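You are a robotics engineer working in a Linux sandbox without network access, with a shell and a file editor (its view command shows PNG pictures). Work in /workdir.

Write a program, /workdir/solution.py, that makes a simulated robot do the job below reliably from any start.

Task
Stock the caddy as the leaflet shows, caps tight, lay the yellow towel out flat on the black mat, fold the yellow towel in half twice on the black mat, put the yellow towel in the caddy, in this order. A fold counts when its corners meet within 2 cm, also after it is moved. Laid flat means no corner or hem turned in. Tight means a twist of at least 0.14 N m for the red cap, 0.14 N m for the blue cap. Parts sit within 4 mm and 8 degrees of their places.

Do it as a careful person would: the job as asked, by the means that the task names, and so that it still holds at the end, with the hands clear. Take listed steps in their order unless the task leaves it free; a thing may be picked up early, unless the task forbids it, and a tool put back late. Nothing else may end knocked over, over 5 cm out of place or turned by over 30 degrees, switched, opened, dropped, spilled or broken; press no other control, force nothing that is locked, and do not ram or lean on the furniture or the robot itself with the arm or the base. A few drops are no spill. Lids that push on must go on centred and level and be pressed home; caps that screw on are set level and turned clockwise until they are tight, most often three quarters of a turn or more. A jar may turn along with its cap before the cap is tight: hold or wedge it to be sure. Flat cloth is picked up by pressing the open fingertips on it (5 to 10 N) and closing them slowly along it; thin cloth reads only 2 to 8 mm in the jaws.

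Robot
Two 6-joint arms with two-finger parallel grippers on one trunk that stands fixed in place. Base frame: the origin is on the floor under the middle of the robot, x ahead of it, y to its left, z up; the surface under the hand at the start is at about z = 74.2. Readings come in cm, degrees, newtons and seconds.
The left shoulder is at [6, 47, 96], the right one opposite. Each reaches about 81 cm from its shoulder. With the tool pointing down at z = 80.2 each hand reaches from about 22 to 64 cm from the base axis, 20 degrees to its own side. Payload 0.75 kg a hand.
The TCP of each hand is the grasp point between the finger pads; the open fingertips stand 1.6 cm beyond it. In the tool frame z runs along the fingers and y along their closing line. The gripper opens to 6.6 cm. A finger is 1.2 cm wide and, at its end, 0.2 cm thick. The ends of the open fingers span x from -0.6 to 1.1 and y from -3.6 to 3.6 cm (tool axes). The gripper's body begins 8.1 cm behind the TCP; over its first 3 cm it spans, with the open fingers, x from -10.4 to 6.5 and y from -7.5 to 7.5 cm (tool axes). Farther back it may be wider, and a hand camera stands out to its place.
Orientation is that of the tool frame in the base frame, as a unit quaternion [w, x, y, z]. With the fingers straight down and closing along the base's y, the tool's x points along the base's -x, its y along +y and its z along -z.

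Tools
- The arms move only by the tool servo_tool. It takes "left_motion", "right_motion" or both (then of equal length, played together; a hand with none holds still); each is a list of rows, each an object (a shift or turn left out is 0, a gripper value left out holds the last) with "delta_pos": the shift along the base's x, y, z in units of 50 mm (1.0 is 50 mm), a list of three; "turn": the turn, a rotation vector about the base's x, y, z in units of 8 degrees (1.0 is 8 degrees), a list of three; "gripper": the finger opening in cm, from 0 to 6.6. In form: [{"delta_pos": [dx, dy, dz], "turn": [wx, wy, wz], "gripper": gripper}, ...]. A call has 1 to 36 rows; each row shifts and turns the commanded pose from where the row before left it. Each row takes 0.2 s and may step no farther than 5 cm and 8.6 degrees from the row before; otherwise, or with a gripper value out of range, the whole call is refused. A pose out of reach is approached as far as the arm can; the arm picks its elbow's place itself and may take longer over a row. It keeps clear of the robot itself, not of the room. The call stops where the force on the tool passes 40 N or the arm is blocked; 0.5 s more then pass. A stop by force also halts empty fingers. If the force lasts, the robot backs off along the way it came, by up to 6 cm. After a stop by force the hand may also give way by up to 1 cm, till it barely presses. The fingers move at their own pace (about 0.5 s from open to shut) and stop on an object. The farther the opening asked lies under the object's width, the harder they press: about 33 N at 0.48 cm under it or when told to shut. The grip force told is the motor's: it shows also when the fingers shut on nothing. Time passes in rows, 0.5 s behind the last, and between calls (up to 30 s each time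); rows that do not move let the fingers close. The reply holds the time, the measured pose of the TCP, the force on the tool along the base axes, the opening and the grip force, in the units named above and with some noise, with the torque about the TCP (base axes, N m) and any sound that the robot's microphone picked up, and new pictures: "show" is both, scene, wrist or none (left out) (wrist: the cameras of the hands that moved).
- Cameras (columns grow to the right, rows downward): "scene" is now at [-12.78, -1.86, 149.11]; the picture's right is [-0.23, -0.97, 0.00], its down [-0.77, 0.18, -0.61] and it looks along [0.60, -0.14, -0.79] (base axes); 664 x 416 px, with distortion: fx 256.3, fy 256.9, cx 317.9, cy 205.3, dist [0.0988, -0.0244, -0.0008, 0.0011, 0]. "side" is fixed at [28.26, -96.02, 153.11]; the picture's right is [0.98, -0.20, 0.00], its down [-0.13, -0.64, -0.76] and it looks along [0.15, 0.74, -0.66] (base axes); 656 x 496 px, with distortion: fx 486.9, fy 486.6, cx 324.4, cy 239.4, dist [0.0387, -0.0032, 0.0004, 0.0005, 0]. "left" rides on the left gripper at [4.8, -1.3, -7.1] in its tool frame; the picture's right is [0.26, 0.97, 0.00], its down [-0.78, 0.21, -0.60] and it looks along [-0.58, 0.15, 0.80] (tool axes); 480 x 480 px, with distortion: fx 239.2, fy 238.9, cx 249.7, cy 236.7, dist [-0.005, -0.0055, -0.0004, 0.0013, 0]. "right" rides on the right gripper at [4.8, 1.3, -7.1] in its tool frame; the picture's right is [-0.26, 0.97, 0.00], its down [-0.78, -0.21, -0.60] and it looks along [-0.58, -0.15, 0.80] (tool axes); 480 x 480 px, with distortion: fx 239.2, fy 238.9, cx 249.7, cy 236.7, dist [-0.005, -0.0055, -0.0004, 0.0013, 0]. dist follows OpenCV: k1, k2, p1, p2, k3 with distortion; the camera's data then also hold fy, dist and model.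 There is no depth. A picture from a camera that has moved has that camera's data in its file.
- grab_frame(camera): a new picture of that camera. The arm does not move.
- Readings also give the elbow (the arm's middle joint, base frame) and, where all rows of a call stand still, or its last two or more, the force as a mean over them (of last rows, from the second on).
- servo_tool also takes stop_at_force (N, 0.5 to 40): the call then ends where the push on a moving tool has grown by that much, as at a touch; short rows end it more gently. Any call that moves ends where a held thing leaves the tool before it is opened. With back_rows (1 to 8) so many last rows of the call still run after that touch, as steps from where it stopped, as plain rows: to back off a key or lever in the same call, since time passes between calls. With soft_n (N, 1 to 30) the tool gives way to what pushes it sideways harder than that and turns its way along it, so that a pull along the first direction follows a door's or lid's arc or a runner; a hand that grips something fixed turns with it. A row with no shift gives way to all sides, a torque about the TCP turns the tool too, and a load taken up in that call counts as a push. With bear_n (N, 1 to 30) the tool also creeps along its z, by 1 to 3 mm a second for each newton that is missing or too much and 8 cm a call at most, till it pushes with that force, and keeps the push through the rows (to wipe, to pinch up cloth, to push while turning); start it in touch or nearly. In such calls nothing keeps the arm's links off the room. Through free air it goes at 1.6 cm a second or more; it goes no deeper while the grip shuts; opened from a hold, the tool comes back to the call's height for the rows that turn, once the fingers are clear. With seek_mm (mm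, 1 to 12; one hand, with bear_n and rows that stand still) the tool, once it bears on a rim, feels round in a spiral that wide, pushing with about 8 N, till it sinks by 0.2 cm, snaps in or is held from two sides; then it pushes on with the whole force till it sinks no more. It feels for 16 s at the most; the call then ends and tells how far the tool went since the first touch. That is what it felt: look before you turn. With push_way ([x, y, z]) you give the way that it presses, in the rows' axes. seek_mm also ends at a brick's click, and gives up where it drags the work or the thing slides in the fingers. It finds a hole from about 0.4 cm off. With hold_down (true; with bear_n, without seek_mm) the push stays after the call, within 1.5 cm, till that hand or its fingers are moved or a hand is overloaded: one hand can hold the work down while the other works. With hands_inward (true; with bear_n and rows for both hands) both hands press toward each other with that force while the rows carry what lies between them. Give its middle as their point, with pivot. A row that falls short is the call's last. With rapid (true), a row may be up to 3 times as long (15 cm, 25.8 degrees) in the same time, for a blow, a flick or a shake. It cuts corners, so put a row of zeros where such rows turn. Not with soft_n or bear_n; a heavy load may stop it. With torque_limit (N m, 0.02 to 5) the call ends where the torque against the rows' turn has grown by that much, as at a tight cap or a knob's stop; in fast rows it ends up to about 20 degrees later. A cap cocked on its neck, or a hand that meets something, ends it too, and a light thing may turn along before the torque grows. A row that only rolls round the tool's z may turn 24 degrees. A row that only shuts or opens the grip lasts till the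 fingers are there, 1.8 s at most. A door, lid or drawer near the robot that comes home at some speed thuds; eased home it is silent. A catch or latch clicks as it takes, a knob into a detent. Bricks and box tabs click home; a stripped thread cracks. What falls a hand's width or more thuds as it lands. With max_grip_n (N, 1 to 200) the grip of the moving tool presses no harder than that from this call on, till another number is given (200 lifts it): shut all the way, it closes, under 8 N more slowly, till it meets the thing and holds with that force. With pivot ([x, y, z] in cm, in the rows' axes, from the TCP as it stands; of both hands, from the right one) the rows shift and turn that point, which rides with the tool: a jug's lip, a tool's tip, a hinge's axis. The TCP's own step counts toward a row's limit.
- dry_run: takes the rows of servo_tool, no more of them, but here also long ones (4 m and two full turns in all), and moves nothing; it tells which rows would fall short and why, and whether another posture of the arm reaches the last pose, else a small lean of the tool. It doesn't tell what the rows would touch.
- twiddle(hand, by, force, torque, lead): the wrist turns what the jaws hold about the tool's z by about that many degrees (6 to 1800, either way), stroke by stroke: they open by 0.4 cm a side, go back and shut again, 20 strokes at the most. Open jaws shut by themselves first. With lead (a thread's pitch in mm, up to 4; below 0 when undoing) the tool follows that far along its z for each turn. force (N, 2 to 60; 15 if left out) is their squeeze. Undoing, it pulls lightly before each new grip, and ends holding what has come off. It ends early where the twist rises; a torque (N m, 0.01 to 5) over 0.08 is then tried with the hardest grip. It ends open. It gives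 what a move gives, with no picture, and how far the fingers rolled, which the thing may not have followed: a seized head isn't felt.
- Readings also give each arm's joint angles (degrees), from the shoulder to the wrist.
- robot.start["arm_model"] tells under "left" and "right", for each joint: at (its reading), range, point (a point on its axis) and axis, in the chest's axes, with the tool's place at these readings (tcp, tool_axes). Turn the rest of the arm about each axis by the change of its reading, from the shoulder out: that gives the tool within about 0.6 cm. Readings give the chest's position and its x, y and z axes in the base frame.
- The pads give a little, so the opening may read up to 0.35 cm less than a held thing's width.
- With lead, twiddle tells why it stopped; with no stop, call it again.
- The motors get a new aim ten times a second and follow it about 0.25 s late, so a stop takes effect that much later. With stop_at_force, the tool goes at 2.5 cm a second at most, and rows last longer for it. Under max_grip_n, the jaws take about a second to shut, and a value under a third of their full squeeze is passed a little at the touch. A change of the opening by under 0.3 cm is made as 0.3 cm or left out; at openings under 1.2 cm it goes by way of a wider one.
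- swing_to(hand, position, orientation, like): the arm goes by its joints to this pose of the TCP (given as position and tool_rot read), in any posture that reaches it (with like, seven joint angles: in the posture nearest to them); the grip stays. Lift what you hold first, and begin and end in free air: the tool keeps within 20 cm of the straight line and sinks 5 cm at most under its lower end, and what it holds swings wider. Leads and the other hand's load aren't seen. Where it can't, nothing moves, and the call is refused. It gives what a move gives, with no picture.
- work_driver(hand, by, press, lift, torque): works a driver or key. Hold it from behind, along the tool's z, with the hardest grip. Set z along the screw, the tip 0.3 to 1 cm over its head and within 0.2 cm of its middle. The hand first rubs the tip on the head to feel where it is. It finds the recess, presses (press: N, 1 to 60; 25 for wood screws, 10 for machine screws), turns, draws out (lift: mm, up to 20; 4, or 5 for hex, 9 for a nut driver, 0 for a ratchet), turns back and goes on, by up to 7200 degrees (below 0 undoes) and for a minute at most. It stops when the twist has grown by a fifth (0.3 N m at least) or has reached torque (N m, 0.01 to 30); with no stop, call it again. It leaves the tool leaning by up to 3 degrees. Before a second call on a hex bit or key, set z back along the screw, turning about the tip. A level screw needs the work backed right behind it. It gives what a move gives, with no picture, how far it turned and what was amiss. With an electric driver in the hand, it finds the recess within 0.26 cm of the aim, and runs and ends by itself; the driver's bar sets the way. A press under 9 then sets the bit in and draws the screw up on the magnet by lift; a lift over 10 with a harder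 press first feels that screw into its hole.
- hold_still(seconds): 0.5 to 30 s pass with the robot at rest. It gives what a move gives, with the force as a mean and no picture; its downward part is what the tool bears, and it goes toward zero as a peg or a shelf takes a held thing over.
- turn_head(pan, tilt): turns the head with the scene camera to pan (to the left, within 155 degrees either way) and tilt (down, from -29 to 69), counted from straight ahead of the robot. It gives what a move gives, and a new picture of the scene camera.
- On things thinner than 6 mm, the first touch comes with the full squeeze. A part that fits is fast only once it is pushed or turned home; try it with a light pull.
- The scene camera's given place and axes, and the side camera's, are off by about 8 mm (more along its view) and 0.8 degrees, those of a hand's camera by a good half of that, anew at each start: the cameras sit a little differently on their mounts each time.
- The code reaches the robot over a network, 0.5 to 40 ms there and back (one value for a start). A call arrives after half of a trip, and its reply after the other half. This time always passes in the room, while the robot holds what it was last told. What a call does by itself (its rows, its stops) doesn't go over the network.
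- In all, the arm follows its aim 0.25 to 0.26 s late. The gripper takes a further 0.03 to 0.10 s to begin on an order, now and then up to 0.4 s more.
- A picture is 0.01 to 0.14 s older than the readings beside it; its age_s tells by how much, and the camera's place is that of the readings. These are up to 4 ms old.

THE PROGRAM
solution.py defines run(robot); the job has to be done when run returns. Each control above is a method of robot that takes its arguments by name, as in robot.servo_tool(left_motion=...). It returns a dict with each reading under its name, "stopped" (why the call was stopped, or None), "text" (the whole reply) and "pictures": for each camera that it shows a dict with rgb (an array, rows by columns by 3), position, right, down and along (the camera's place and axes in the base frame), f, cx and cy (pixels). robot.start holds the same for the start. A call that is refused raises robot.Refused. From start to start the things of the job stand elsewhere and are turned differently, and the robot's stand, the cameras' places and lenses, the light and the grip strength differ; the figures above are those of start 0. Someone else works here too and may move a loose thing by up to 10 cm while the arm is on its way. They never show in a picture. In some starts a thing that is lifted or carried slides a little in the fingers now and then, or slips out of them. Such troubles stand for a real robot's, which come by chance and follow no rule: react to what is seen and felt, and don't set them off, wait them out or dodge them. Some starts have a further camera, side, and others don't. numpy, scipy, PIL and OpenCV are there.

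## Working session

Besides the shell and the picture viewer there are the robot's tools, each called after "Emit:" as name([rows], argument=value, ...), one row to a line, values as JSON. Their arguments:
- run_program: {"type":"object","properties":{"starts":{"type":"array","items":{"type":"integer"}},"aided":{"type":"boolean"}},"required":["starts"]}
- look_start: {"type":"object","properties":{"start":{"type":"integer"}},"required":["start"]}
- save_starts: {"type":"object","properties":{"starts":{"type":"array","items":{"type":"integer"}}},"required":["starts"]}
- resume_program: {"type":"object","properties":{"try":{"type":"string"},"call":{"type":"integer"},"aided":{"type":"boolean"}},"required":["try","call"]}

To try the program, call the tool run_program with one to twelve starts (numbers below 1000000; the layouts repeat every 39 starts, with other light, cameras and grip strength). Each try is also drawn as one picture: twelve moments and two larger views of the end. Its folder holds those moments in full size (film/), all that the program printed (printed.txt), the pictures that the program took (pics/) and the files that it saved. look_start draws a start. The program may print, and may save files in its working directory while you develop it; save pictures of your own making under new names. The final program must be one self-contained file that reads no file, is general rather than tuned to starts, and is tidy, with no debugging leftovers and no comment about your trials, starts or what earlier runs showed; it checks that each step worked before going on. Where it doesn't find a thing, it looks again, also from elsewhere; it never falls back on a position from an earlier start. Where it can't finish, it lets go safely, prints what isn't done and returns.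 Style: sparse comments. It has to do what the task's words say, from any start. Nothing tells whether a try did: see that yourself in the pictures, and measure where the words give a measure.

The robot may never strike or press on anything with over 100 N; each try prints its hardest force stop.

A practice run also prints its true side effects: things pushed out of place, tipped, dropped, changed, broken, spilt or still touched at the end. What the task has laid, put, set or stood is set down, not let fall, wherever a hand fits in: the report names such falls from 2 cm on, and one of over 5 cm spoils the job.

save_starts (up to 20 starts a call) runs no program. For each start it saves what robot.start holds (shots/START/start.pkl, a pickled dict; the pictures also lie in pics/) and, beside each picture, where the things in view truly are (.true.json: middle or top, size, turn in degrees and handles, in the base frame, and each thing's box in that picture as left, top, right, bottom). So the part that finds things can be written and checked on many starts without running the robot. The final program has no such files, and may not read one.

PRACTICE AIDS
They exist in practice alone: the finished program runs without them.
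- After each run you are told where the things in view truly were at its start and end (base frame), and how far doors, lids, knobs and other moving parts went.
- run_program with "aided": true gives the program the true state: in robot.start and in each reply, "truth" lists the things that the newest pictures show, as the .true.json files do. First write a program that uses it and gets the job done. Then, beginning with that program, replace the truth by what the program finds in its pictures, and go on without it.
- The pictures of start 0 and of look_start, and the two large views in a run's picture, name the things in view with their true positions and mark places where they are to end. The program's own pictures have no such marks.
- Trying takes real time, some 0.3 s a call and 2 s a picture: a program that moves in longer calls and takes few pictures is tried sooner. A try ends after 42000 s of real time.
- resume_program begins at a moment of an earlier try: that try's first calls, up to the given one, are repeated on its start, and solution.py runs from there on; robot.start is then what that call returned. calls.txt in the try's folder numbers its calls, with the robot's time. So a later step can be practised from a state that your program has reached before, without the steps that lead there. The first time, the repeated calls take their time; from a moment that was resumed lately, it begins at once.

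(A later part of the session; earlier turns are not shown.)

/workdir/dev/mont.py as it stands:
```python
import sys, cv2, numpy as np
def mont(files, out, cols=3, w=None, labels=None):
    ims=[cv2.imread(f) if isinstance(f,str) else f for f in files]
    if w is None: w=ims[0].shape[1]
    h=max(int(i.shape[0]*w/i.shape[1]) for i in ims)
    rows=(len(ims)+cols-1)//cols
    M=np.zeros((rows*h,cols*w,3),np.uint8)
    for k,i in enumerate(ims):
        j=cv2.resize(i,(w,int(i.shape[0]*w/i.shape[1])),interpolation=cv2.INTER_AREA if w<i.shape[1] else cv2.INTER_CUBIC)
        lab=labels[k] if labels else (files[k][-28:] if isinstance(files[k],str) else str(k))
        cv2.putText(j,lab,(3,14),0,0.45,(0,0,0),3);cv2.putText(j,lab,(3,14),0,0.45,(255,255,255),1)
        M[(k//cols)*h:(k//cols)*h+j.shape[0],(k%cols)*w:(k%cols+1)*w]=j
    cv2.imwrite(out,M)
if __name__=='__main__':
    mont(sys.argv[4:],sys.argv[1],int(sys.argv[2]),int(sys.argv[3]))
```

```bash
cd /workdir; cat src/90_main.py
```

```text
# ---------------------------------------------------------------- the job

def fold_and_stow(folder, stocker):
    for tries_left in range(OPT["tries"])[::-1]:
        try:
            folder.fold_once(*folder.flatten())
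            folder.fold_again(*folder.folded((TOWEL / 2, TOWEL)))
            folder.stow(*folder.folded((TOWEL / 2, TOWEL / 2)), stocker.bay())
            return
        except Failure as failure:
            note("FAIL", failure)  #dbg
            folder.drop()
            if not tries_left:
                raise


def run(robot):
    rig, undone = Rig(robot), ["stocking the caddy", "laying out, folding and stowing the towel"]
    try:
        mat = rig.calibrate()
        choose(rig)  #dbg
        stocker = Stocker(rig, mat)
        stocker.stock()
        undone.pop(0)
        fold_and_stow(Folder(rig, mat), stocker)
        print("Done.")
    except (Failure, robot.Refused) as failure:
        print(f"Not done: {', '.join(undone)} ({failure}).")
    with suppress(Failure, robot.Refused):
        rig.park(*rig.arms)
```

```bash
cd /workdir && sed -n 285,378p src/50_cloth.py
```

```text
            if any(point[2] > CLOTH + 9 for point, _ in self.held.values()):
                middle = np.mean([point for point, _ in self.held.values()], 0)
                spot = vec(np.clip(middle[0], self.near + 16, self.near + 24), np.clip(middle[1], self.mat.p[1] - 6, 20), 0)
                self.lead({arm: [(at_height(point, CLOTH + 46), None), (at_height(point + spot - middle, CLOTH + 46), None),
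                                 (at_height(point + spot - middle, CLOTH + 3), None)] for arm, (point, _) in self.held.items()}, 4.0)
        with suppress(Failure):
            if self.held:
                self.release(*self.held, rise=1.5)
        self.held = {}
        self.rig.jaws(self.rig.arms, 3.0)

    def trail(self, arm, hold):
        """Hangs the towel from one hand and draws it out across the table, so that a corner trails."""
        (point, turn), x = self.held[arm], self.near + 14
        start, yaw = vec(x, -14 * arm.side, CLOTH + 47), arm.outward(point) + turn - hold.way - 90 * arm.side
        self.lead({arm: [(0.75 * at_height(point, CLOTH + 26) + 0.25 * at_height(start, CLOTH + 26), None),
                         (start, yaw), (start, None)]}, 4.5)
        snap(self.rig, None, "hang")  #dbg
        self.lead({arm: [(vec(x, 8 * arm.side, CLOTH + 32), yaw), (vec(x, 31 * arm.side, CLOTH + 11), yaw)]})
        shape = self.glance()
        tail = shape.tip(90 * arm.side)
        note("kite", norm(fingertips(arm) - tail), tail, *shape.around(tail))  #dbg
        if norm(fingertips(arm) - tail) > 1.5 * TOWEL:
            raise Failure("the towel is not in the fingers")
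        return shape, tail

    def beside(self, arm, shape, tail):
        """A hold on one of the edges that meet at the tail."""
        count, options = len(shape.rim), []
        for step in (1, -1):
            rim = shape.rim[(np.linalg.norm(shape.rim - tail, axis=1).argmin() + step * np.arange(count)) % count]
            rim = rim[:(np.linalg.norm(rim - tail, axis=1) > 9.5).argmax() + 1]
            bend = abs(np.cross(unit(rim[-1] - rim[0]), rim - rim[0])[:, 2]).max()
            hold = Tuck(rim[-1], shape.around(rim[-1])[0], "edge", 1.3, 4.4)
            options.append((hold.standing(arm)[1] + 25 * bend - 2 * rim[-1][0], step, hold))
            note("beside", rim[-1], bend, options[-1][0])  #dbg
        return min(options)[2]

    def hang(self, start, way, length, body, square=True):
        """Lifts the towel by both hands and hangs it taut over `start`, across `way`; `square` turns the pads along it."""
        left, right = (self.held[arm][0] for arm in self.rig.arms)
        line, across, apart = bearing(left - right), wrap(way, 180) + 90, np.clip(span(left, right) - 1, CLOSEST, 27.5)
        swing, rise, ways = wrap(across - line), 0.375 * (left + right) + 0.25 * body, {}
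        for arm, (point, turn) in self.held.items():
            yaw, outward = arm.outward(point) + turn, arm.outward(start + heading(across) * arm.side * apart / 2)
            change = swing + square * wrap(line - yaw, 180)
            change -= 180 * np.sign(yaw + change - outward) * (abs(yaw + change - outward) > 175)
            note("hang", arm.name, turn, change - swing, swing, yaw + change - outward)  #dbg
            self.slants[arm] = 3 * (apart - 27.5) * arm.side * heading(across)
            ways[arm] = [(at_height(rise + (start - rise) * k, CLOTH + height) + heading(line + swing * k) * arm.side * apart / 2,
                          yaw + (0.2 + 0.8 * k) * change) for k, height in ((0, 15), (0.3, length), (0.65, length + 4), (1, length + 4))]
        self.lead(ways, 4.0)
        self.stretch(heading(across), TOWEL - 2.5 if square else TOWEL + 6)

    def stretch(self, across, limit):
        """Parts the hands till the towel holds them back, then eases off."""
        (left, right), lags = self.rig.arms, []
        for _ in range(14):
            self.rig.command({arm: [arm.aim.shifted(0.6 * arm.side * across)] for arm in self.held})
            lags.append((left.aim.p - left.read.p - right.aim.p + right.read.p) @ across)
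            pull, apart = lags[-1] - min(lags), span(fingertips(left), fingertips(right))
            note("stretch", apart, lags[-1])  #dbg
            if pull > 0.45 or apart > limit:
                break
        middle, apart = (self.held[left][0] + self.held[right][0]) / 2, max(apart - pull - 0.2, CLOSEST)
        self.lead({arm: [(middle + across * arm.side * apart / 2, None)] for arm in self.held})
        snap(self.rig, None, "hang")  #dbg

    def lay(self, start, way, length, drag):
        """Lays the hanging towel down from `start` along the bearing `way`, and draws it that way all the while."""
        middle = sum(point for point, _ in self.held.values()) / 2
        legs = [(length * k * (2 - k) + drag * k, max(length * (1 - k), 2)) for k in (0.02, 0.15, 0.3, 0.5, 0.7, 0.85, 1)]
        ways = {arm: [(at_height(point - middle + start + by * heading(way), CLOTH + height), arm.outward(point) + turn) for by, height in legs]
                for arm, (point, turn) in self.held.items()}
        self.lead(ways, 2.5)
        return {arm: stops[-1][0] for arm, stops in ways.items()}

    def lay_away(self, body):
        """Lays the towel away from the robot, which turns it over."""
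        start = vec(self.near + 3, 0, CLOTH)
        self.hang(start, 0, TOWEL - 1, body)
        self.lay(start, 0, TOWEL - 1, min(6, 35 - start[0]))
        self.release(*self.rig.arms, rise=0.9, lift=5)

    def lay_out(self, body, y):
        """Lays the towel toward the robot."""
        start = vec(min(self.near + TOWEL + 10.5, 69.5), y, CLOTH)
        self.hang(start, 180, TOWEL - 1, body)
        self.release(*self.rig.arms, at=self.lay(start, 180, TOWEL - 1, 6), rise=0.8, lift=5)

    def first_hold(self, shape):
        options = []
        for point in shape.rim[::4]:
            way, angle = shape.around(point)
```

```bash
cd /workdir && cat src/10_base.py src/30_rig.py
```

```text
"""Stocks the caddy, then lays out, folds and stows the towel. Centimetres, degrees, newtons."""
import math
from collections import namedtuple
from contextlib import suppress
from itertools import product

import cv2
import numpy as np
from scipy.ndimage import map_coordinates
from scipy.optimize import least_squares
from scipy.spatial.transform import Rotation

TABLE, MAT_TOP, CADDY_TOP, CADDY_FLOOR = 74.0, 74.2, 77.65, 74.4
MAT_SIZE = (42.0, 44.0)
RING_INNER, RING_OUTER, RING_SPACING, RINGS_TO_BAY = 2.514, 3.175, 11.58, 14.47
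BOTTLE_RADIUS, NECK_RADIUS, MOUTH_RADIUS = 2.4, 1.7, 1.45
BOTTLE_HEIGHT, SHOULDER_HEIGHT, LABEL_HEIGHT = 8.6, 6.3, 5.85
CAP_RADIUS, CAP_HEIGHT = 2.1, 1.6
COLOURS = ("red", "blue")

UPPER_ARM, FOREARM, HAND, UPPER_ARM_BEND = 30.58, 30.0, 19.97, 11.25
FULL_REACH, WIDE_OPEN = 79.0, 6.6
JOINT_SLACK = np.array([0.15, 0.9, 0.6, 0.0, 0.3, 0.1])
UP = np.array([0.0, 0.0, 1.0])
DOWN = [0, 0, -1]
TIP = np.array([0.3, 0.0, 1.6])
# One finger's outline as its camera sees it: tool frame, y counted from the pad.
FINGER = np.array([[1.264, 1.41, -1.0], [0.827, 0.016, 1.6], [-0.211, 0.0, 1.6], [-1.109, 0.24, -1.0]])
# The gripper's body and rail (tool frame), and the edge (x, z) of the robot's platform that they must stay clear of.
BODY = np.array([[x, y, z] for x, z in ((-10.4, -8.1), (6.5, -8.1), (0, -5.1)) for y in (-7.5, 7.5)])
PLATFORM = (19.0, 82.0)


class Failure(Exception):
    """A step did not work."""


# ---------------------------------------------------------------- geometry

def vec(*values):
    return np.array(values, float)


def norm(v):
    return float(np.linalg.norm(v))


def unit(v):
    return np.asarray(v, float) / max(norm(v), 1e-9)


def at_height(point, z):
    return vec(point[0], point[1], z)


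def span(a, b):
    return math.hypot(a[0] - b[0], a[1] - b[1])


def heading(angle):
    return vec(math.cos(math.radians(angle)), math.sin(math.radians(angle)), 0)


def bearing(v):
    return math.degrees(math.atan2(v[1], v[0]))


def wrap(angle, period=360.0):
    return (angle + period / 2) % period - period / 2


def rot(x, y, z):
    return Rotation.from_rotvec([x, y, z], degrees=True).as_matrix()


def rotvec(matrix):
    return Rotation.from_matrix(matrix).as_rotvec(degrees=True)


def ramp(value, low, high):
    return np.clip((value - low) / (high - low), 0, 1)


def tool(yaw, lean=0.0):
    """Fingers down, their tips swung out by `lean` toward `yaw`; they close across that way."""
    return rot(0, 0, yaw) @ rot(0, -lean, 0) @ np.diag([-1.0, 1.0, -1.0])


def circle(radius, z=0.0, count=48):
    a = np.linspace(0, 2 * np.pi, count, endpoint=False)
    return np.column_stack([radius * np.cos(a), radius * np.sin(a), np.full(count, z)])


def line(a, b, count, margin=0.04):
    return np.asarray(a, float) + np.subtract(b, a) * np.linspace(margin, 1 - margin, count)[:, None]


class Pose(namedtuple("Pose", "p R")):
    def at(self, local):
        return self.p + np.asarray(local) @ self.R.T

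    def local(self, point):
        return (np.asarray(point) - self.p) @ self.R

    def carry(self, other):
        return Pose(self.at(other.p), self.R @ other.R)

    def relative(self, other):
        return Pose(self.local(other.p), self.R.T @ other.R)

    def shifted(self, shift):
        return Pose(self.p + shift, self.R)

    def raised(self, rise):
        return self.shifted(rise * UP)

    def nudged(self, change):
        return Pose(self.p + change[:3], rot(*change[3:]) @ self.R)

    def to(self, other):
        return np.r_[other.p - self.p, rotvec(other.R @ self.R.T)]


def placing(local, point, R):
    """The pose with axes R that brings its own point `local` to `point`."""
    return Pose(point - R @ local, R)


def upright(point, yaw=0.0):
    return Pose(np.asarray(point, float), rot(0, 0, yaw))


# ---------------------------------------------------------------- the robot

def camera_pose(picture):
    axes = np.column_stack([picture["right"], picture["down"], picture["along"]])
    return Pose(vec(*picture["position"]), Rotation.from_matrix(axes).as_matrix())


class Arm:
    """`read` and `aim` are poses as the motors count them; all others are true poses."""

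    def __init__(self, name, side):
        self.name, self.side, self.shoulder = name, side, vec(6, 47 * side, 96)
        self.offsets, self.drift = np.zeros(6), np.zeros(6)
        self.mount = self.cast = self.read = self.aim = self.width = None
        self.parked = Pose(vec(22, 54 * side, 106), tool(15 * side))

    def joints(self, pose):
        wrist = pose.p - HAND * pose.R[:, 2] - self.shoulder
        d = min(norm(wrist), UPPER_ARM + FOREARM - 1e-6)
        inner = math.degrees(math.acos((UPPER_ARM ** 2 + d * d - FOREARM ** 2) / (2 * UPPER_ARM * d)))
        bend = math.degrees(math.acos((d * d - UPPER_ARM ** 2 - FOREARM ** 2) / (2 * UPPER_ARM * FOREARM)))
        upper = math.degrees(math.atan2(math.hypot(*wrist[:2]), wrist[2])) - inner
        hand = (rot(0, 0, bearing(wrist)) @ rot(0, upper + bend, 0)).T @ pose.R
        roll, pitch = bearing(hand[:, 2]), math.degrees(math.acos(np.clip(hand[2, 2], -1, 1)))
        if abs(roll) > 90:
            roll, pitch = wrap(roll + 180), -pitch
        twist = bearing(((rot(0, 0, roll) @ rot(0, pitch, 0)).T @ hand)[:, 0])
        return vec(bearing(wrist), upper - UPPER_ARM_BEND, bend + UPPER_ARM_BEND, roll, pitch, twist)

    def forward(self, q):
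        upper, fore = (rot(0, 0, q[0]) @ rot(0, angle, 0) for angle in (q[1] + UPPER_ARM_BEND, q[1] + q[2]))
        R = fore @ rot(0, 0, q[3]) @ rot(0, q[4], 0) @ rot(0, 0, q[5])
        return Pose(self.shoulder + UPPER_ARM * upper[:, 2] + FOREARM * fore[:, 2] + HAND * R[:, 2], R)

    @property
    def pose(self):
        return self.forward(self.joints(self.read) + self.offsets)

    def reaches(self, pose):
        q, clear = self.joints(pose), not (pose.at(BODY)[:, [0, 2]] < PLATFORM).all(1).any()
        return clear and -95 < q[1] < 66 and 32 < q[2] < 165 and 12 < q[4] < 120 and abs(q[5]) < 165

    def outward(self, point):
        return bearing(point - self.shoulder)

    def facing(self, point, lean=0.0, turn=0.0, local=0 * TIP, slant=0 * UP):
        """The pose with `local` at `point` and the lean nearest to `lean` that is in reach."""
        way = self.outward(point)
        for angle in lean + np.array(sorted(range(-16, 96, 2), key=abs)):
            tilt = slant + angle * heading(way)
            pose = placing(local, point, rot(*np.cross(tilt, UP)) @ tool(way + turn))
            if self.reaches(pose):
                return pose
        raise Failure(f"the {self.name} hand can't reach that far")

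    def standing(self, point, yaw, best=6, into=0.0, dip=0.0):
        """The pose with both fingertips at `point` that faces as nearly `yaw` as the reach allows, and its cost.

        It is tilted by `dip`, so that the finger toward the bearing `into` stands higher than the other."""
        options = [(abs(wrap(turn, 180)) + 0.8 * abs(lean - best) + 20 * (abs(turn) > 90), turn, lean)
                   for turn in range(-180, 180, 10) for lean in range(-30, 37, 3)
                   if abs(wrap(yaw + turn - self.outward(point))) < 150]
        for cost, turn, lean in sorted(options):
            pose = placing(TIP, point, rot(*dip * heading(into - 90)) @ tool(yaw + turn, lean))
            if self.reaches(pose) and self.reaches(pose.raised(7)):
                return pose, cost
        return None, math.inf


class Rig:
    def __init__(self, robot):
        self.robot = robot
        self.arms = self.left, self.right = Arm("left", 1), Arm("right", -1)
        self.scene_error, self.scene_cast = np.zeros(6), None
        self.note(robot.start)
        for arm in self.arms:
            arm.aim = arm.read

    def note(self, reply):
        for arm in self.arms:
            w, x, y, z = reply[arm.name + "_tool_rot"]
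            arm.read = Pose(vec(*reply[arm.name + "_position"]), Rotation.from_quat([x, y, z, w]).as_matrix())
            arm.width = reply[arm.name + "_grip_width"]
        return reply

    def play(self, rows, **options):
        count = len(next(iter(rows.values())))
        for first in range(0, count, 36):
            motions = {arm.name + "_motion": rows[arm][first:first + 36] for arm in rows}
            reply = self.note(self.robot.servo_tool(**motions, **options))
            LOG[-1]["aim"] = {arm.name: tuple(arm.aim) for arm in self.arms}  #dbg
            if reply["stopped"]:
                break
        for arm in rows:
            if reply["stopped"] or f"{arm.name} hand out of reach" in reply["text"]:
                note("RESYNC", arm.name, reply["stopped"] or [s for s in reply["text"].split("\n") if "out of reach" in s])  #dbg
                arm.aim = arm.read
            elif "bear_n" in options:
                arm.aim = Pose(at_height(arm.aim.p, arm.read.p[2]), arm.aim.R)
        return reply

    def command(self, paths, step=4.5, grip=None, **options):
        """Takes the arms, in step with each other, through poses as the motors count them."""
        rows = {arm: [] for arm in paths}
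        for goals in zip(*paths.values()):
            legs = [(goal.p - arm.aim.p, rotvec(goal.R @ arm.aim.R.T)) for arm, goal in zip(paths, goals)]
            sweep = 24.0 if options.get("rapid") else 8.4
            count = max(max(1, math.ceil(norm(shift) / step), math.ceil(norm(turn) / sweep)) for shift, turn in legs)
            for arm, goal, (shift, turn) in zip(paths, goals, legs):
                row = {"delta_pos": (shift / count / 5).tolist(), "turn": (turn / count / 8).tolist()}
                if grip is not None:
                    row["gripper"] = grip
                rows[arm] += [row] * count
                way = arm.joints(goal) - arm.joints(arm.aim)
                arm.aim, arm.drift = goal, np.clip(arm.drift + way / (JOINT_SLACK + 0.01), -1, 1)
        reply = self.play(rows, **options)
        if reply["stopped"] and not {"bear_n", "torque_limit", "stop_at_force"} & set(options):
            raise Failure(reply["stopped"])
        return reply

    def move(self, paths, **options):
        return self.command({arm: [arm.forward(arm.joints(pose) - arm.offsets) for pose in path]
                             for arm, path in paths.items()}, **options)

    def steer(self, goals, **options):
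        """Moves each joint by what is left of its way, and by its slack where it turns round."""
        aims = {}
        for arm, goal in goals.items():
            way = arm.joints(goal) - arm.offsets - arm.joints(arm.read)
            slack = JOINT_SLACK * (np.sign(way) - arm.drift) * 0.6 * (abs(way) > 0.15)
            aims[arm] = [arm.forward(arm.joints(arm.aim) + way + slack)]
        return self.command(aims, **options)

    def descend(self, goals, *rises):
        for rise in rises:
            if rise == rises[-1] or any(arm.pose.p[2] > goal.p[2] + rise + 0.2 for arm, goal in goals.items()):
                self.steer({arm: goal.raised(rise) for arm, goal in goals.items()}, step=2.0)

    def settle(self, goals, tolerance, tries=3):
        for _ in range(tries):
            if max(norm(goal.p - arm.pose.p) for arm, goal in goals.items()) > tolerance:
                self.steer(goals)

    def travel(self, goals, height, **options):
        """Up, across at no less than `height`, and down."""
        paths = {}
        for arm, goal in goals.items():
            start, end = (pose.raised(max(height - pose.p[2], 0)) for pose in (arm.pose, goal))
            start, end = (pose if arm.reaches(pose) else arm.facing(pose.p) for pose in (start, end))
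            middle = Pose((start.p + end.p) / 2, arm.forward((arm.joints(start) + arm.joints(end)) / 2).R)
            paths[arm] = [start, middle, end, goal, goal]
        self.move(paths, **options)
        for arm in goals:
            arm.aim = arm.aim.nudged(0.5 * arm.aim.to(arm.read))

    def jaws(self, arms, *widths, **options):
        return self.play({arm: [{"gripper": float(width)} for width in widths] for arm in arms}, **options)

    def press(self, arms, force, rows, **options):
        return self.play({arm: [{"delta_pos": [0, 0, 0]}] * rows for arm in arms}, bear_n=force, push_way=DOWN, **options)

    def park(self, *arms, **options):
        goals = {arm: arm.parked for arm in arms if norm(arm.pose.p - arm.parked.p) > 4}
        if goals:
            self.travel(goals, 96, **options)

    def picture(self, camera):
        return self.robot.grab_frame(camera=camera)["pictures"][camera]

    def look(self, arm, hide_fingers=True):
        view = View(self.picture(arm.name), arm.pose.carry(arm.mount), arm.cast)
        if hide_fingers:
            view.hide_fingers(arm.pose, arm.width)
        return view

    def overview(self):
        picture = self.picture("scene")
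        return View(picture, camera_pose(picture).nudged(self.scene_error), self.scene_cast)

    def search(self, find, name):
        """Looks over the worktop from the head, then from the hands, till find(view) gives something."""
        self.park(*self.arms)
        found = find(self.overview())
        for arm, y in ((self.left, 30), (self.left, 8), (self.right, -18), (self.right, -48)):
            if found is None:
                self.travel({arm: arm.facing(vec(40, y, 106))}, 96)
                found = find(self.look(arm))
                self.park(arm)
        if found is None:
            raise Failure(f"the {name} is not in sight")
        return found

    def calibrate(self):
        """Finds the mat, and from its edges how far the joints and the cameras are off."""
        self.move({arm: [arm.pose.raised(8), arm.parked] for arm in self.arms}, grip=WIDE_OPEN)
        for pan, tilt in ((-25, 40), (15, 40), (-6, 48))[::-1]:
            picture = self.note(self.robot.turn_head(pan=pan, tilt=tilt))["pictures"]["scene"]
            self.scene_cast = colour_cast(picture["rgb"])
            scene = View(picture, camera_pose(picture), self.scene_cast)
            mat = spot_mat(scene)
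            if mat:
                break
        else:
            raise Failure("the black mat is not in sight")
        shots = [shot for arm in self.arms for shot in self.shots_of_mat(arm, mat)]

        def model(x):
            placed = upright(mat.p + vec(x[0], x[1], 0), x[2])
            edges = mat_edges(scene, placed, scene.pose.nudged(x[3:9]))
            for arm, q, view in shots:
                offsets = x[9:15] if arm is self.left else x[15:21]
                edges += mat_edges(view, placed, arm.forward(q + offsets).carry(arm.mount))
            return edges

        spread = [2, 2, 1.5] + [0.9] * 6 + [0.7, 1, 1, 1.5, 1.5, 4] * 2
        x, quality = fit_edges(model, spread, (40, 30, 20, 12, 7, 4, 3))
        note("cal", x, quality, mat.p + vec(x[0], x[1], 0) - truth("black mat", "top"))  #dbg
        self.scene_error, self.left.offsets, self.right.offsets = x[3:9], x[9:15], x[15:21]
        return upright(mat.p + vec(x[0], x[1], 0), x[2])

    def shots_of_mat(self, arm, mat):
        taken = []
        for swing, turn, z in ((-8, 20, 101), (10, -20, 95), (0, 0, 90)):
            way = heading(arm.outward(mat.p) + swing * arm.side)
            point = at_height(arm.shoulder + way * min(span(mat.p, arm.shoulder) - 8, 50), z)
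            self.travel({arm: arm.facing(point, -8, turn * arm.side)}, 96)
            taken.append((arm.read, self.picture(arm.name)))
        self.park(arm)
        read, picture = taken[0]
        rgb = np.mean([shot["rgb"] for _, shot in taken], 0).astype(np.uint8)
        arm.cast = colour_cast(np.vstack([shot["rgb"] for _, shot in taken]))
        arm.mount = fit_mount(View({**picture, "rgb": rgb}, read.relative(camera_pose(picture)), arm.cast), arm.width)
        note("mount", arm.name, arm.mount.p)  #dbg
        shots = []
        for read, picture in taken:
            view = View(picture, read.carry(arm.mount), arm.cast)
            view.hide_fingers(read, arm.width)
            shots.append((arm, arm.joints(read), view))
        return shots
```

```bash
cd /workdir && python3 dev/stages.py 041; cat dev/t53.py; cat dev/t54.py; cat dev/lib.py; cat dev/foot.py; ls runs | tail -30
```

```text
7: flat@411 0.99 | f1 near [0.9 0.3] far [0.4 0.5] | f2@529 18.5 [-2.  -3.8][-1.7 -3.5][-15.1   9.3] z76.2 | peel 7.8 [0.5 4.6 8.7 2.1] | end 26.0
9: flat@506 0.98 | f1 near [0. 0.] far [-0.7  0.8] | f2@624 20.1 [-1.6  0. ][ 0.8 -1. ][-16.3   9.5] z76.2 | peel 0.0 [7.6 7.4 6.5 1.7] | end 20.0
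22: flat@633 0.99 | f1 near [-1.1  0.1] far [-0.7 -1.4] | f2@753 22.2 [-3.  -4.7][-2.9 -4.1][-19.9   9.7] z74.8 | peel 0.6 [4.8 6.1 7.4 0.3] | end 21.8
24: flat@423 1.0 | f1 near [-1.   0.1] far [-0.7 -0.4] | f2@541 17.0 [-2.1 -2.9][-0.7 -3.3][-15.9   4.4] z78.5 | peel 4.7 [0.3 6.  9.4 4.5] | end 24.8
27: flat@415 0.99 | f1 near [ 0.4 -0.5] far [-0.5 -0.4] | f2@531 1.8 [-0.6 -0.4][-0.9 -1. ][-1.2 -1.4] z76.0 | peel 9.5 [0.3 5.5 7.4 7.8] | end 17.9
32: flat@430 0.98 | f1 near [-0.7  0.3] far [-0.3 -0.6] | f2@548 20.1 [-2.3 -1.8][-1.6 -1.1][-17.9   9.1] z76.5 | peel 10.9 [0.4 4.2 7.4 2.1] | end 20.2
33: flat@604 0.99 | f1 near [0.1 0.5] far [0.1 0.3] | f2@723 1.9 [0.6 0.2][0.6 0.1][-1.3 -0.1] z75.1 | peel 0.2 [5.3 7.4 8.4 8.2] | end 5.2
34: flat@609 1.0 | f1 near [-0.1 -1.4] far [-0.7 -1. ] | f2@727 3.1 [-0.8 -1.3][ 0.9 -0.3][-2.2  0. ] z75.3 | peel 0.0 [6.2 7.5 7.  7.5] | end 2.5
35: flat@412 1.0 | f1 near [0.7 0.5] far [ 0.1 -0.1] | f2@530 14.1 [-0.3 -0.1][-1.2  1.3][-12.7   6.2] z78.1 | peel 10.0 [0.3 5.7 9.2 3.5] | end 24.6
36: flat@488 0.99 | f1 near [1.1 0.1] far [-0.2  0.2] | f2@606 1.4 [-0.3  0.1][-1.4 -0.2][-0.9 -0.4] z75.6 | peel 10.1 [0.3 6.2 7.8 9.3] | end 23.6
37: flat@484 0.97 | f1 near [ 0.2 -0.6] far [-0.1  0.1] | f2@599 0.9 [-0.1 -0.3][-0.1 -0.8][-0.6 -0.1] z76.0 | peel 0.0 [6.1 7.1 7.2 9. ] | end 1.6
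38: flat@484 0.99 | f1 near [ 0.2 -0.1] far [-0.1  0.5] | f2@604 21.6 [-4.2 -5.6][-4.6 -6.6][-20.1   7.8] z74.4
exec(open('/workdir/dev/lib.py').read())
fs=[];lab=[]
for s in map(int,sys.argv[2:]):
    r=Replay(f'{sys.argv[1]}_start{s}')
    L=open(r.dir+'/notes.txt').read().split('\n')
    k=[i for i,l in enumerate(L) if '@lifted' in l][-1]
    j=max(i for i in range(k) if ' find ' in L[i])
    print(s); print('\n'.join('  '+l[:170] for l in L[j:k+1] if '@' not in l or '@shut' in l))
    for i in range(j,k+1):
        if ' find ' in L[i] or '@' in L[i]:
            n=int(L[i].split()[0]); fs.append(r.files[n,'right']); lab.append(f'{s}: {n}')
ims=[]
for f,l in zip(fs,lab):
    im=cv2.resize(cv2.imread(f)[40:330,110:400],(300,300),interpolation=cv2.INTER_CUBIC); cv2.putText(im,l,(4,14),0,.5,(255,255,255),1); ims.append(im)
ims+=[0*ims[0]]*(-len(ims)%6)
cv2.imwrite('v/a.png',np.vstack([np.hstack(ims[i:i+6]) for i in range(0,len(ims),6)]))
exec(open('/workdir/dev/lib.py').read())
import re
fs=[];lab=[]
for s in map(int,sys.argv[2:]):
    r=Replay(f'{sys.argv[1]}_start{s}')
    L=open(r.dir+'/notes.txt').read().split('\n')
    k=[i for i,l in enumerate(L) if '@peeled' in l][-1]
    j=max(i for i in range(k) if ' find ' in L[i])
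    print(s); print('\n'.join('  '+re.sub(r'open.*own','',l)[:150] for l in L[j-2:k+1] if ' state' not in l and ' led' not in l))
    for i in range(j,k+1):
        if ' find ' in L[i] or '@' in L[i]:
            n=int(L[i].split()[0]); fs.append(r.files[n,'right']); lab.append(f'{s}: {n}')
        if 'pressed' in L[i]:
            n=int(L[i].split()[0])
            for m in (n,n+1):
                r.seek(m+1); a=r.rig.right; print('   tilt y %.1f lean %.1f'%(math.degrees(a.pose.R[2,1]),math.degrees(a.pose.R[2,0])),fingertips(a),r.log[m]['reply']['right_ft_force'],r.log[m]['reply']['clock'],a.width)
ims=[]
for f,l in zip(fs,lab):
    im=cv2.resize(cv2.imread(f)[40:330,110:400],(300,300),interpolation=cv2.INTER_CUBIC); cv2.putText(im,l,(4,14),0,.5,(255,255,255),1); ims.append(im)
ims+=[0*ims[0]]*(-len(ims)%6)
cv2.imwrite('v/a.png',np.vstack([np.hstack(ims[i:i+6]) for i in range(0,len(ims),6)]))
import sys, glob, pickle, json, os
sys.path.insert(0,'/workdir/dev')
from mont import mont
for _f in sorted(glob.glob('/workdir/src/[1-8]*.py')):
    exec(compile(open(_f).read(),_f,'exec'))
np.set_printoptions(suppress=True,precision=2,linewidth=200)
def rawpose(p): return Pose(np.array(p['position'],float),Rotation.from_matrix(np.column_stack([p['right'],p['down'],p['along']])).as_matrix())
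def rawview(p): return View(p,rawpose(p),colour_cast(p['rgb']))
def shot(s): return pickle.load(open(f'/workdir/shots/{s}/start.pkl','rb'))
def truths(s,c='scene'): return {t['name']:t for t in json.load(open(f'/workdir/shots/{s}/pics/000_{c}.true.json'))['things']}
def show(v): return np.ascontiguousarray(np.clip(v.rgb[...,::-1],0,255).astype(np.uint8))
def dots(im,px,col=(0,255,255),r=1):
    for a in np.asarray(px).reshape(-1,2):
        if abs(a).max()<5000: cv2.circle(im,(int(a[0]*16),int(a[1]*16)),r*12,col,-1,cv2.LINE_AA,4)
    return im
_run_=None
def run(robot): pass
exec(compile(open('/workdir/dev/foot.py').read(),'foot','exec'))
ECHO=True
class Replay:
    Refused=RuntimeError
    def __init__(self,name,quiet=True):
        global ECHO
        self.dir=f'/workdir/runs/{name}'; self.log=pickle.load(open(self.dir+'/log.pkl','rb')); self.n=0
        self.files={}
        for c in('left','right','scene','side'):
            ns=[n for n,e in enumerate(self.log) if c in e['reply']['pictures']]; fs=sorted(glob.glob(f'{self.dir}/pics/*_{c}.png'),key=lambda f:int(os.path.basename(f).split('_')[0]))
            assert len(ns)==len(fs),(c,len(ns),len(fs))
            for n,f in zip(ns,fs): self.files[n,c]=f
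        self.start=self.reply(0); TRUTH.clear(); LOG.append({})
        self.rig=Rig(self); ECHO=not quiet
        f=self.dir+'/cal.pkl'
        if os.path.exists(f):
            d=pickle.load(open(f,'rb')); self.mat=Pose(*d['mat']); self.rig.scene_error,self.rig.scene_cast=d['scene']
            for a in self.rig.arms: a.offsets,m,a.cast=d[a.name]; a.mount=Pose(*m)
        else:
            self.mat=self.rig.calibrate(); d={'mat':tuple(self.mat),'scene':(self.rig.scene_error,self.rig.scene_cast)}
            for a in self.rig.arms: d[a.name]=(a.offsets,tuple(a.mount),a.cast)
            pickle.dump(d,open(f,'wb'))
        ECHO=True
    def reply(self,n):
        r=dict(self.log[n]['reply']); r['pictures']={c:{**p,'rgb':np.ascontiguousarray(cv2.imread(self.files[n,c])[...,::-1])} for c,p in r['pictures'].items()}
        for t in r.get('truth') or []: TRUTH[t['name']]=t
        return r
    def __getattr__(self,name):
        def call(**k):
            self.n+=1; LOG.append({}); return self.reply(self.n)
        return call
    def seek(self,n):
        """state just before call n"""
        k=n-1
        while 'left_position' not in self.log[k]['reply']: k-=1
        self.rig.note(self.log[k]['reply']); self.n=n-1
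        for e in self.log[:n]:
            for t in e['reply'].get('truth') or []: TRUTH[t['name']]=t
    def view(self,n):
        self.seek(n); c=next(iter(self.log[n]['reply']['pictures']))
        return self.rig.overview() if c=='scene' else self.rig.look(getattr(self.rig,c))
    def grabs(self,cam=None): return [n for n,e in enumerate(self.log) if e['call']=='grab_frame' and cam in(None,e['args']['camera'])]
def draw(v,edges,col=(0,255,255),im=None):
    im=show(v) if im is None else im
    for e in edges: dots(im,e[2],col)
    return im
def crops(run,items,cols=4,size=(400,300)):
    r=Replay(run); ims=[]
    for it in items:
        n,box=(it,None) if isinstance(it,int) else it
        (c,f),=[(c,f) for (k,c),f in r.files.items() if k==n]
        im=cv2.imread(f); box=box or {'scene':(220,160,480,355),'side':(150,130,470,370)}.get(c,(0,0,480,360))
        im=cv2.resize(im[box[1]:box[3],box[0]:box[2]],size,interpolation=cv2.INTER_CUBIC); cv2.putText(im,f'{n} {c}',(4,14),0,.5,(255,255,255),1); ims.append(im)
    ims+=[0*ims[0]]*(-len(ims)%cols)
    cv2.imwrite('/workdir/v/a.png',np.vstack([np.hstack(ims[i:i+cols]) for i in range(0,len(ims),cols)]))


# ---- development harness
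import pickle, traceback, time as _time
LOG, TRUTH, NOTES = [], {}, []
np.set_printoptions(suppress=True, precision=2, linewidth=200)
def _fmt(a):
    if isinstance(a, (float, np.floating)): return '%.2f' % a
    if isinstance(a, np.ndarray) and a.ndim == 1: return '[' + ' '.join('%.2f' % x for x in a) + ']'
    return str(a).replace('\n', ' ')
def note(*a):
    NOTES.append('%d %s' % (len(LOG) - 1, ' '.join(map(_fmt, a))))
    if ECHO: print(NOTES[-1])
ECHO = False
def truth(name, key):
    return np.array(TRUTH[name][key], float) if name in TRUTH and key in TRUTH[name] else np.full(3, np.nan)
def _tn(part): return part.colour + (' cap' if part.kind == 'cap' else ' sample bottle')
def foot_of(part): return truth(_tn(part), 'centre') - part.height / 2 * UP
def well_of(part): return at_height(truth('black mat', 'top') + vec(7.97, -36.5 + (5.79 if part.colour == 'red' else -5.79), 0), CADDY_TOP)
def yaws(part): return 'yaw cap %s bottle %s tilt %s' % (truth(part.colour + ' cap', 'yaw'), truth(part.colour + ' sample bottle', 'yaw'), truth(part.colour + ' cap', 'tilt'))
OPT = {"rounds": 9, "tries": 1, "late": 750}
def choose(rig): pass
def clock(): return max(e['reply'].get('clock', 0) for e in LOG[-12:])
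def towel():
    t = TRUTH.get('yellow towel', {})
    return 'open %s top %s own %s' % (t.get('lies_open'), t.get('top_z'), str(t.get('own_corners')).replace(' ', ''))
def report(tag, shape): note('@' + tag, shape.area, towel())
def snap(rig, arm, tag):
    rig.picture(arm.name if arm else 'scene')
    if not arm:
        try: rig.picture('side')
        except Exception: pass
    note('@' + tag, arm.name if arm else '', towel())
class _Tap:
    def __init__(self, robot):
        self._r, self.Refused, self.start = robot, robot.Refused, robot.start
        self._keep('start', {}, robot.start)
    def _keep(self, name, args, reply):
        r = dict(reply); r['pictures'] = {c: {k: v for k, v in p.items() if k != 'rgb'} for c, p in reply.get('pictures', {}).items()}
        LOG.append({'call': name, 'args': args, 'reply': r, 'real': _time.time()})
        for t in reply.get('truth') or []: TRUTH[t['name']] = t
    def __getattr__(self, name):
        def call(**args):
            reply = getattr(self._r, name)(**args); self._keep(name, args, reply); return reply
        return call
_run = run
def run(robot):
    try:
        _run(_Tap(robot))
    except Exception:
        note('EXC', traceback.format_exc()); print(traceback.format_exc()[-330:])
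    finally:
        if not ECHO:
            pickle.dump(LOG, open('log.pkl', 'wb')); open('notes.txt', 'w').write('\n'.join(NOTES) + '\n')
037_start26
037_start27
037_start4
037_start6
038_start22
038_start23
038_start24
038_start25
038_start26
038_start27
038_start28
038_start29
038_start30
038_start31
038_start8
038_start9
039_start26
040_start26
041_start22
041_start24
041_start27
041_start32
041_start33
041_start34
041_start35
041_start36
041_start37
041_start38
041_start7
041_start9
```

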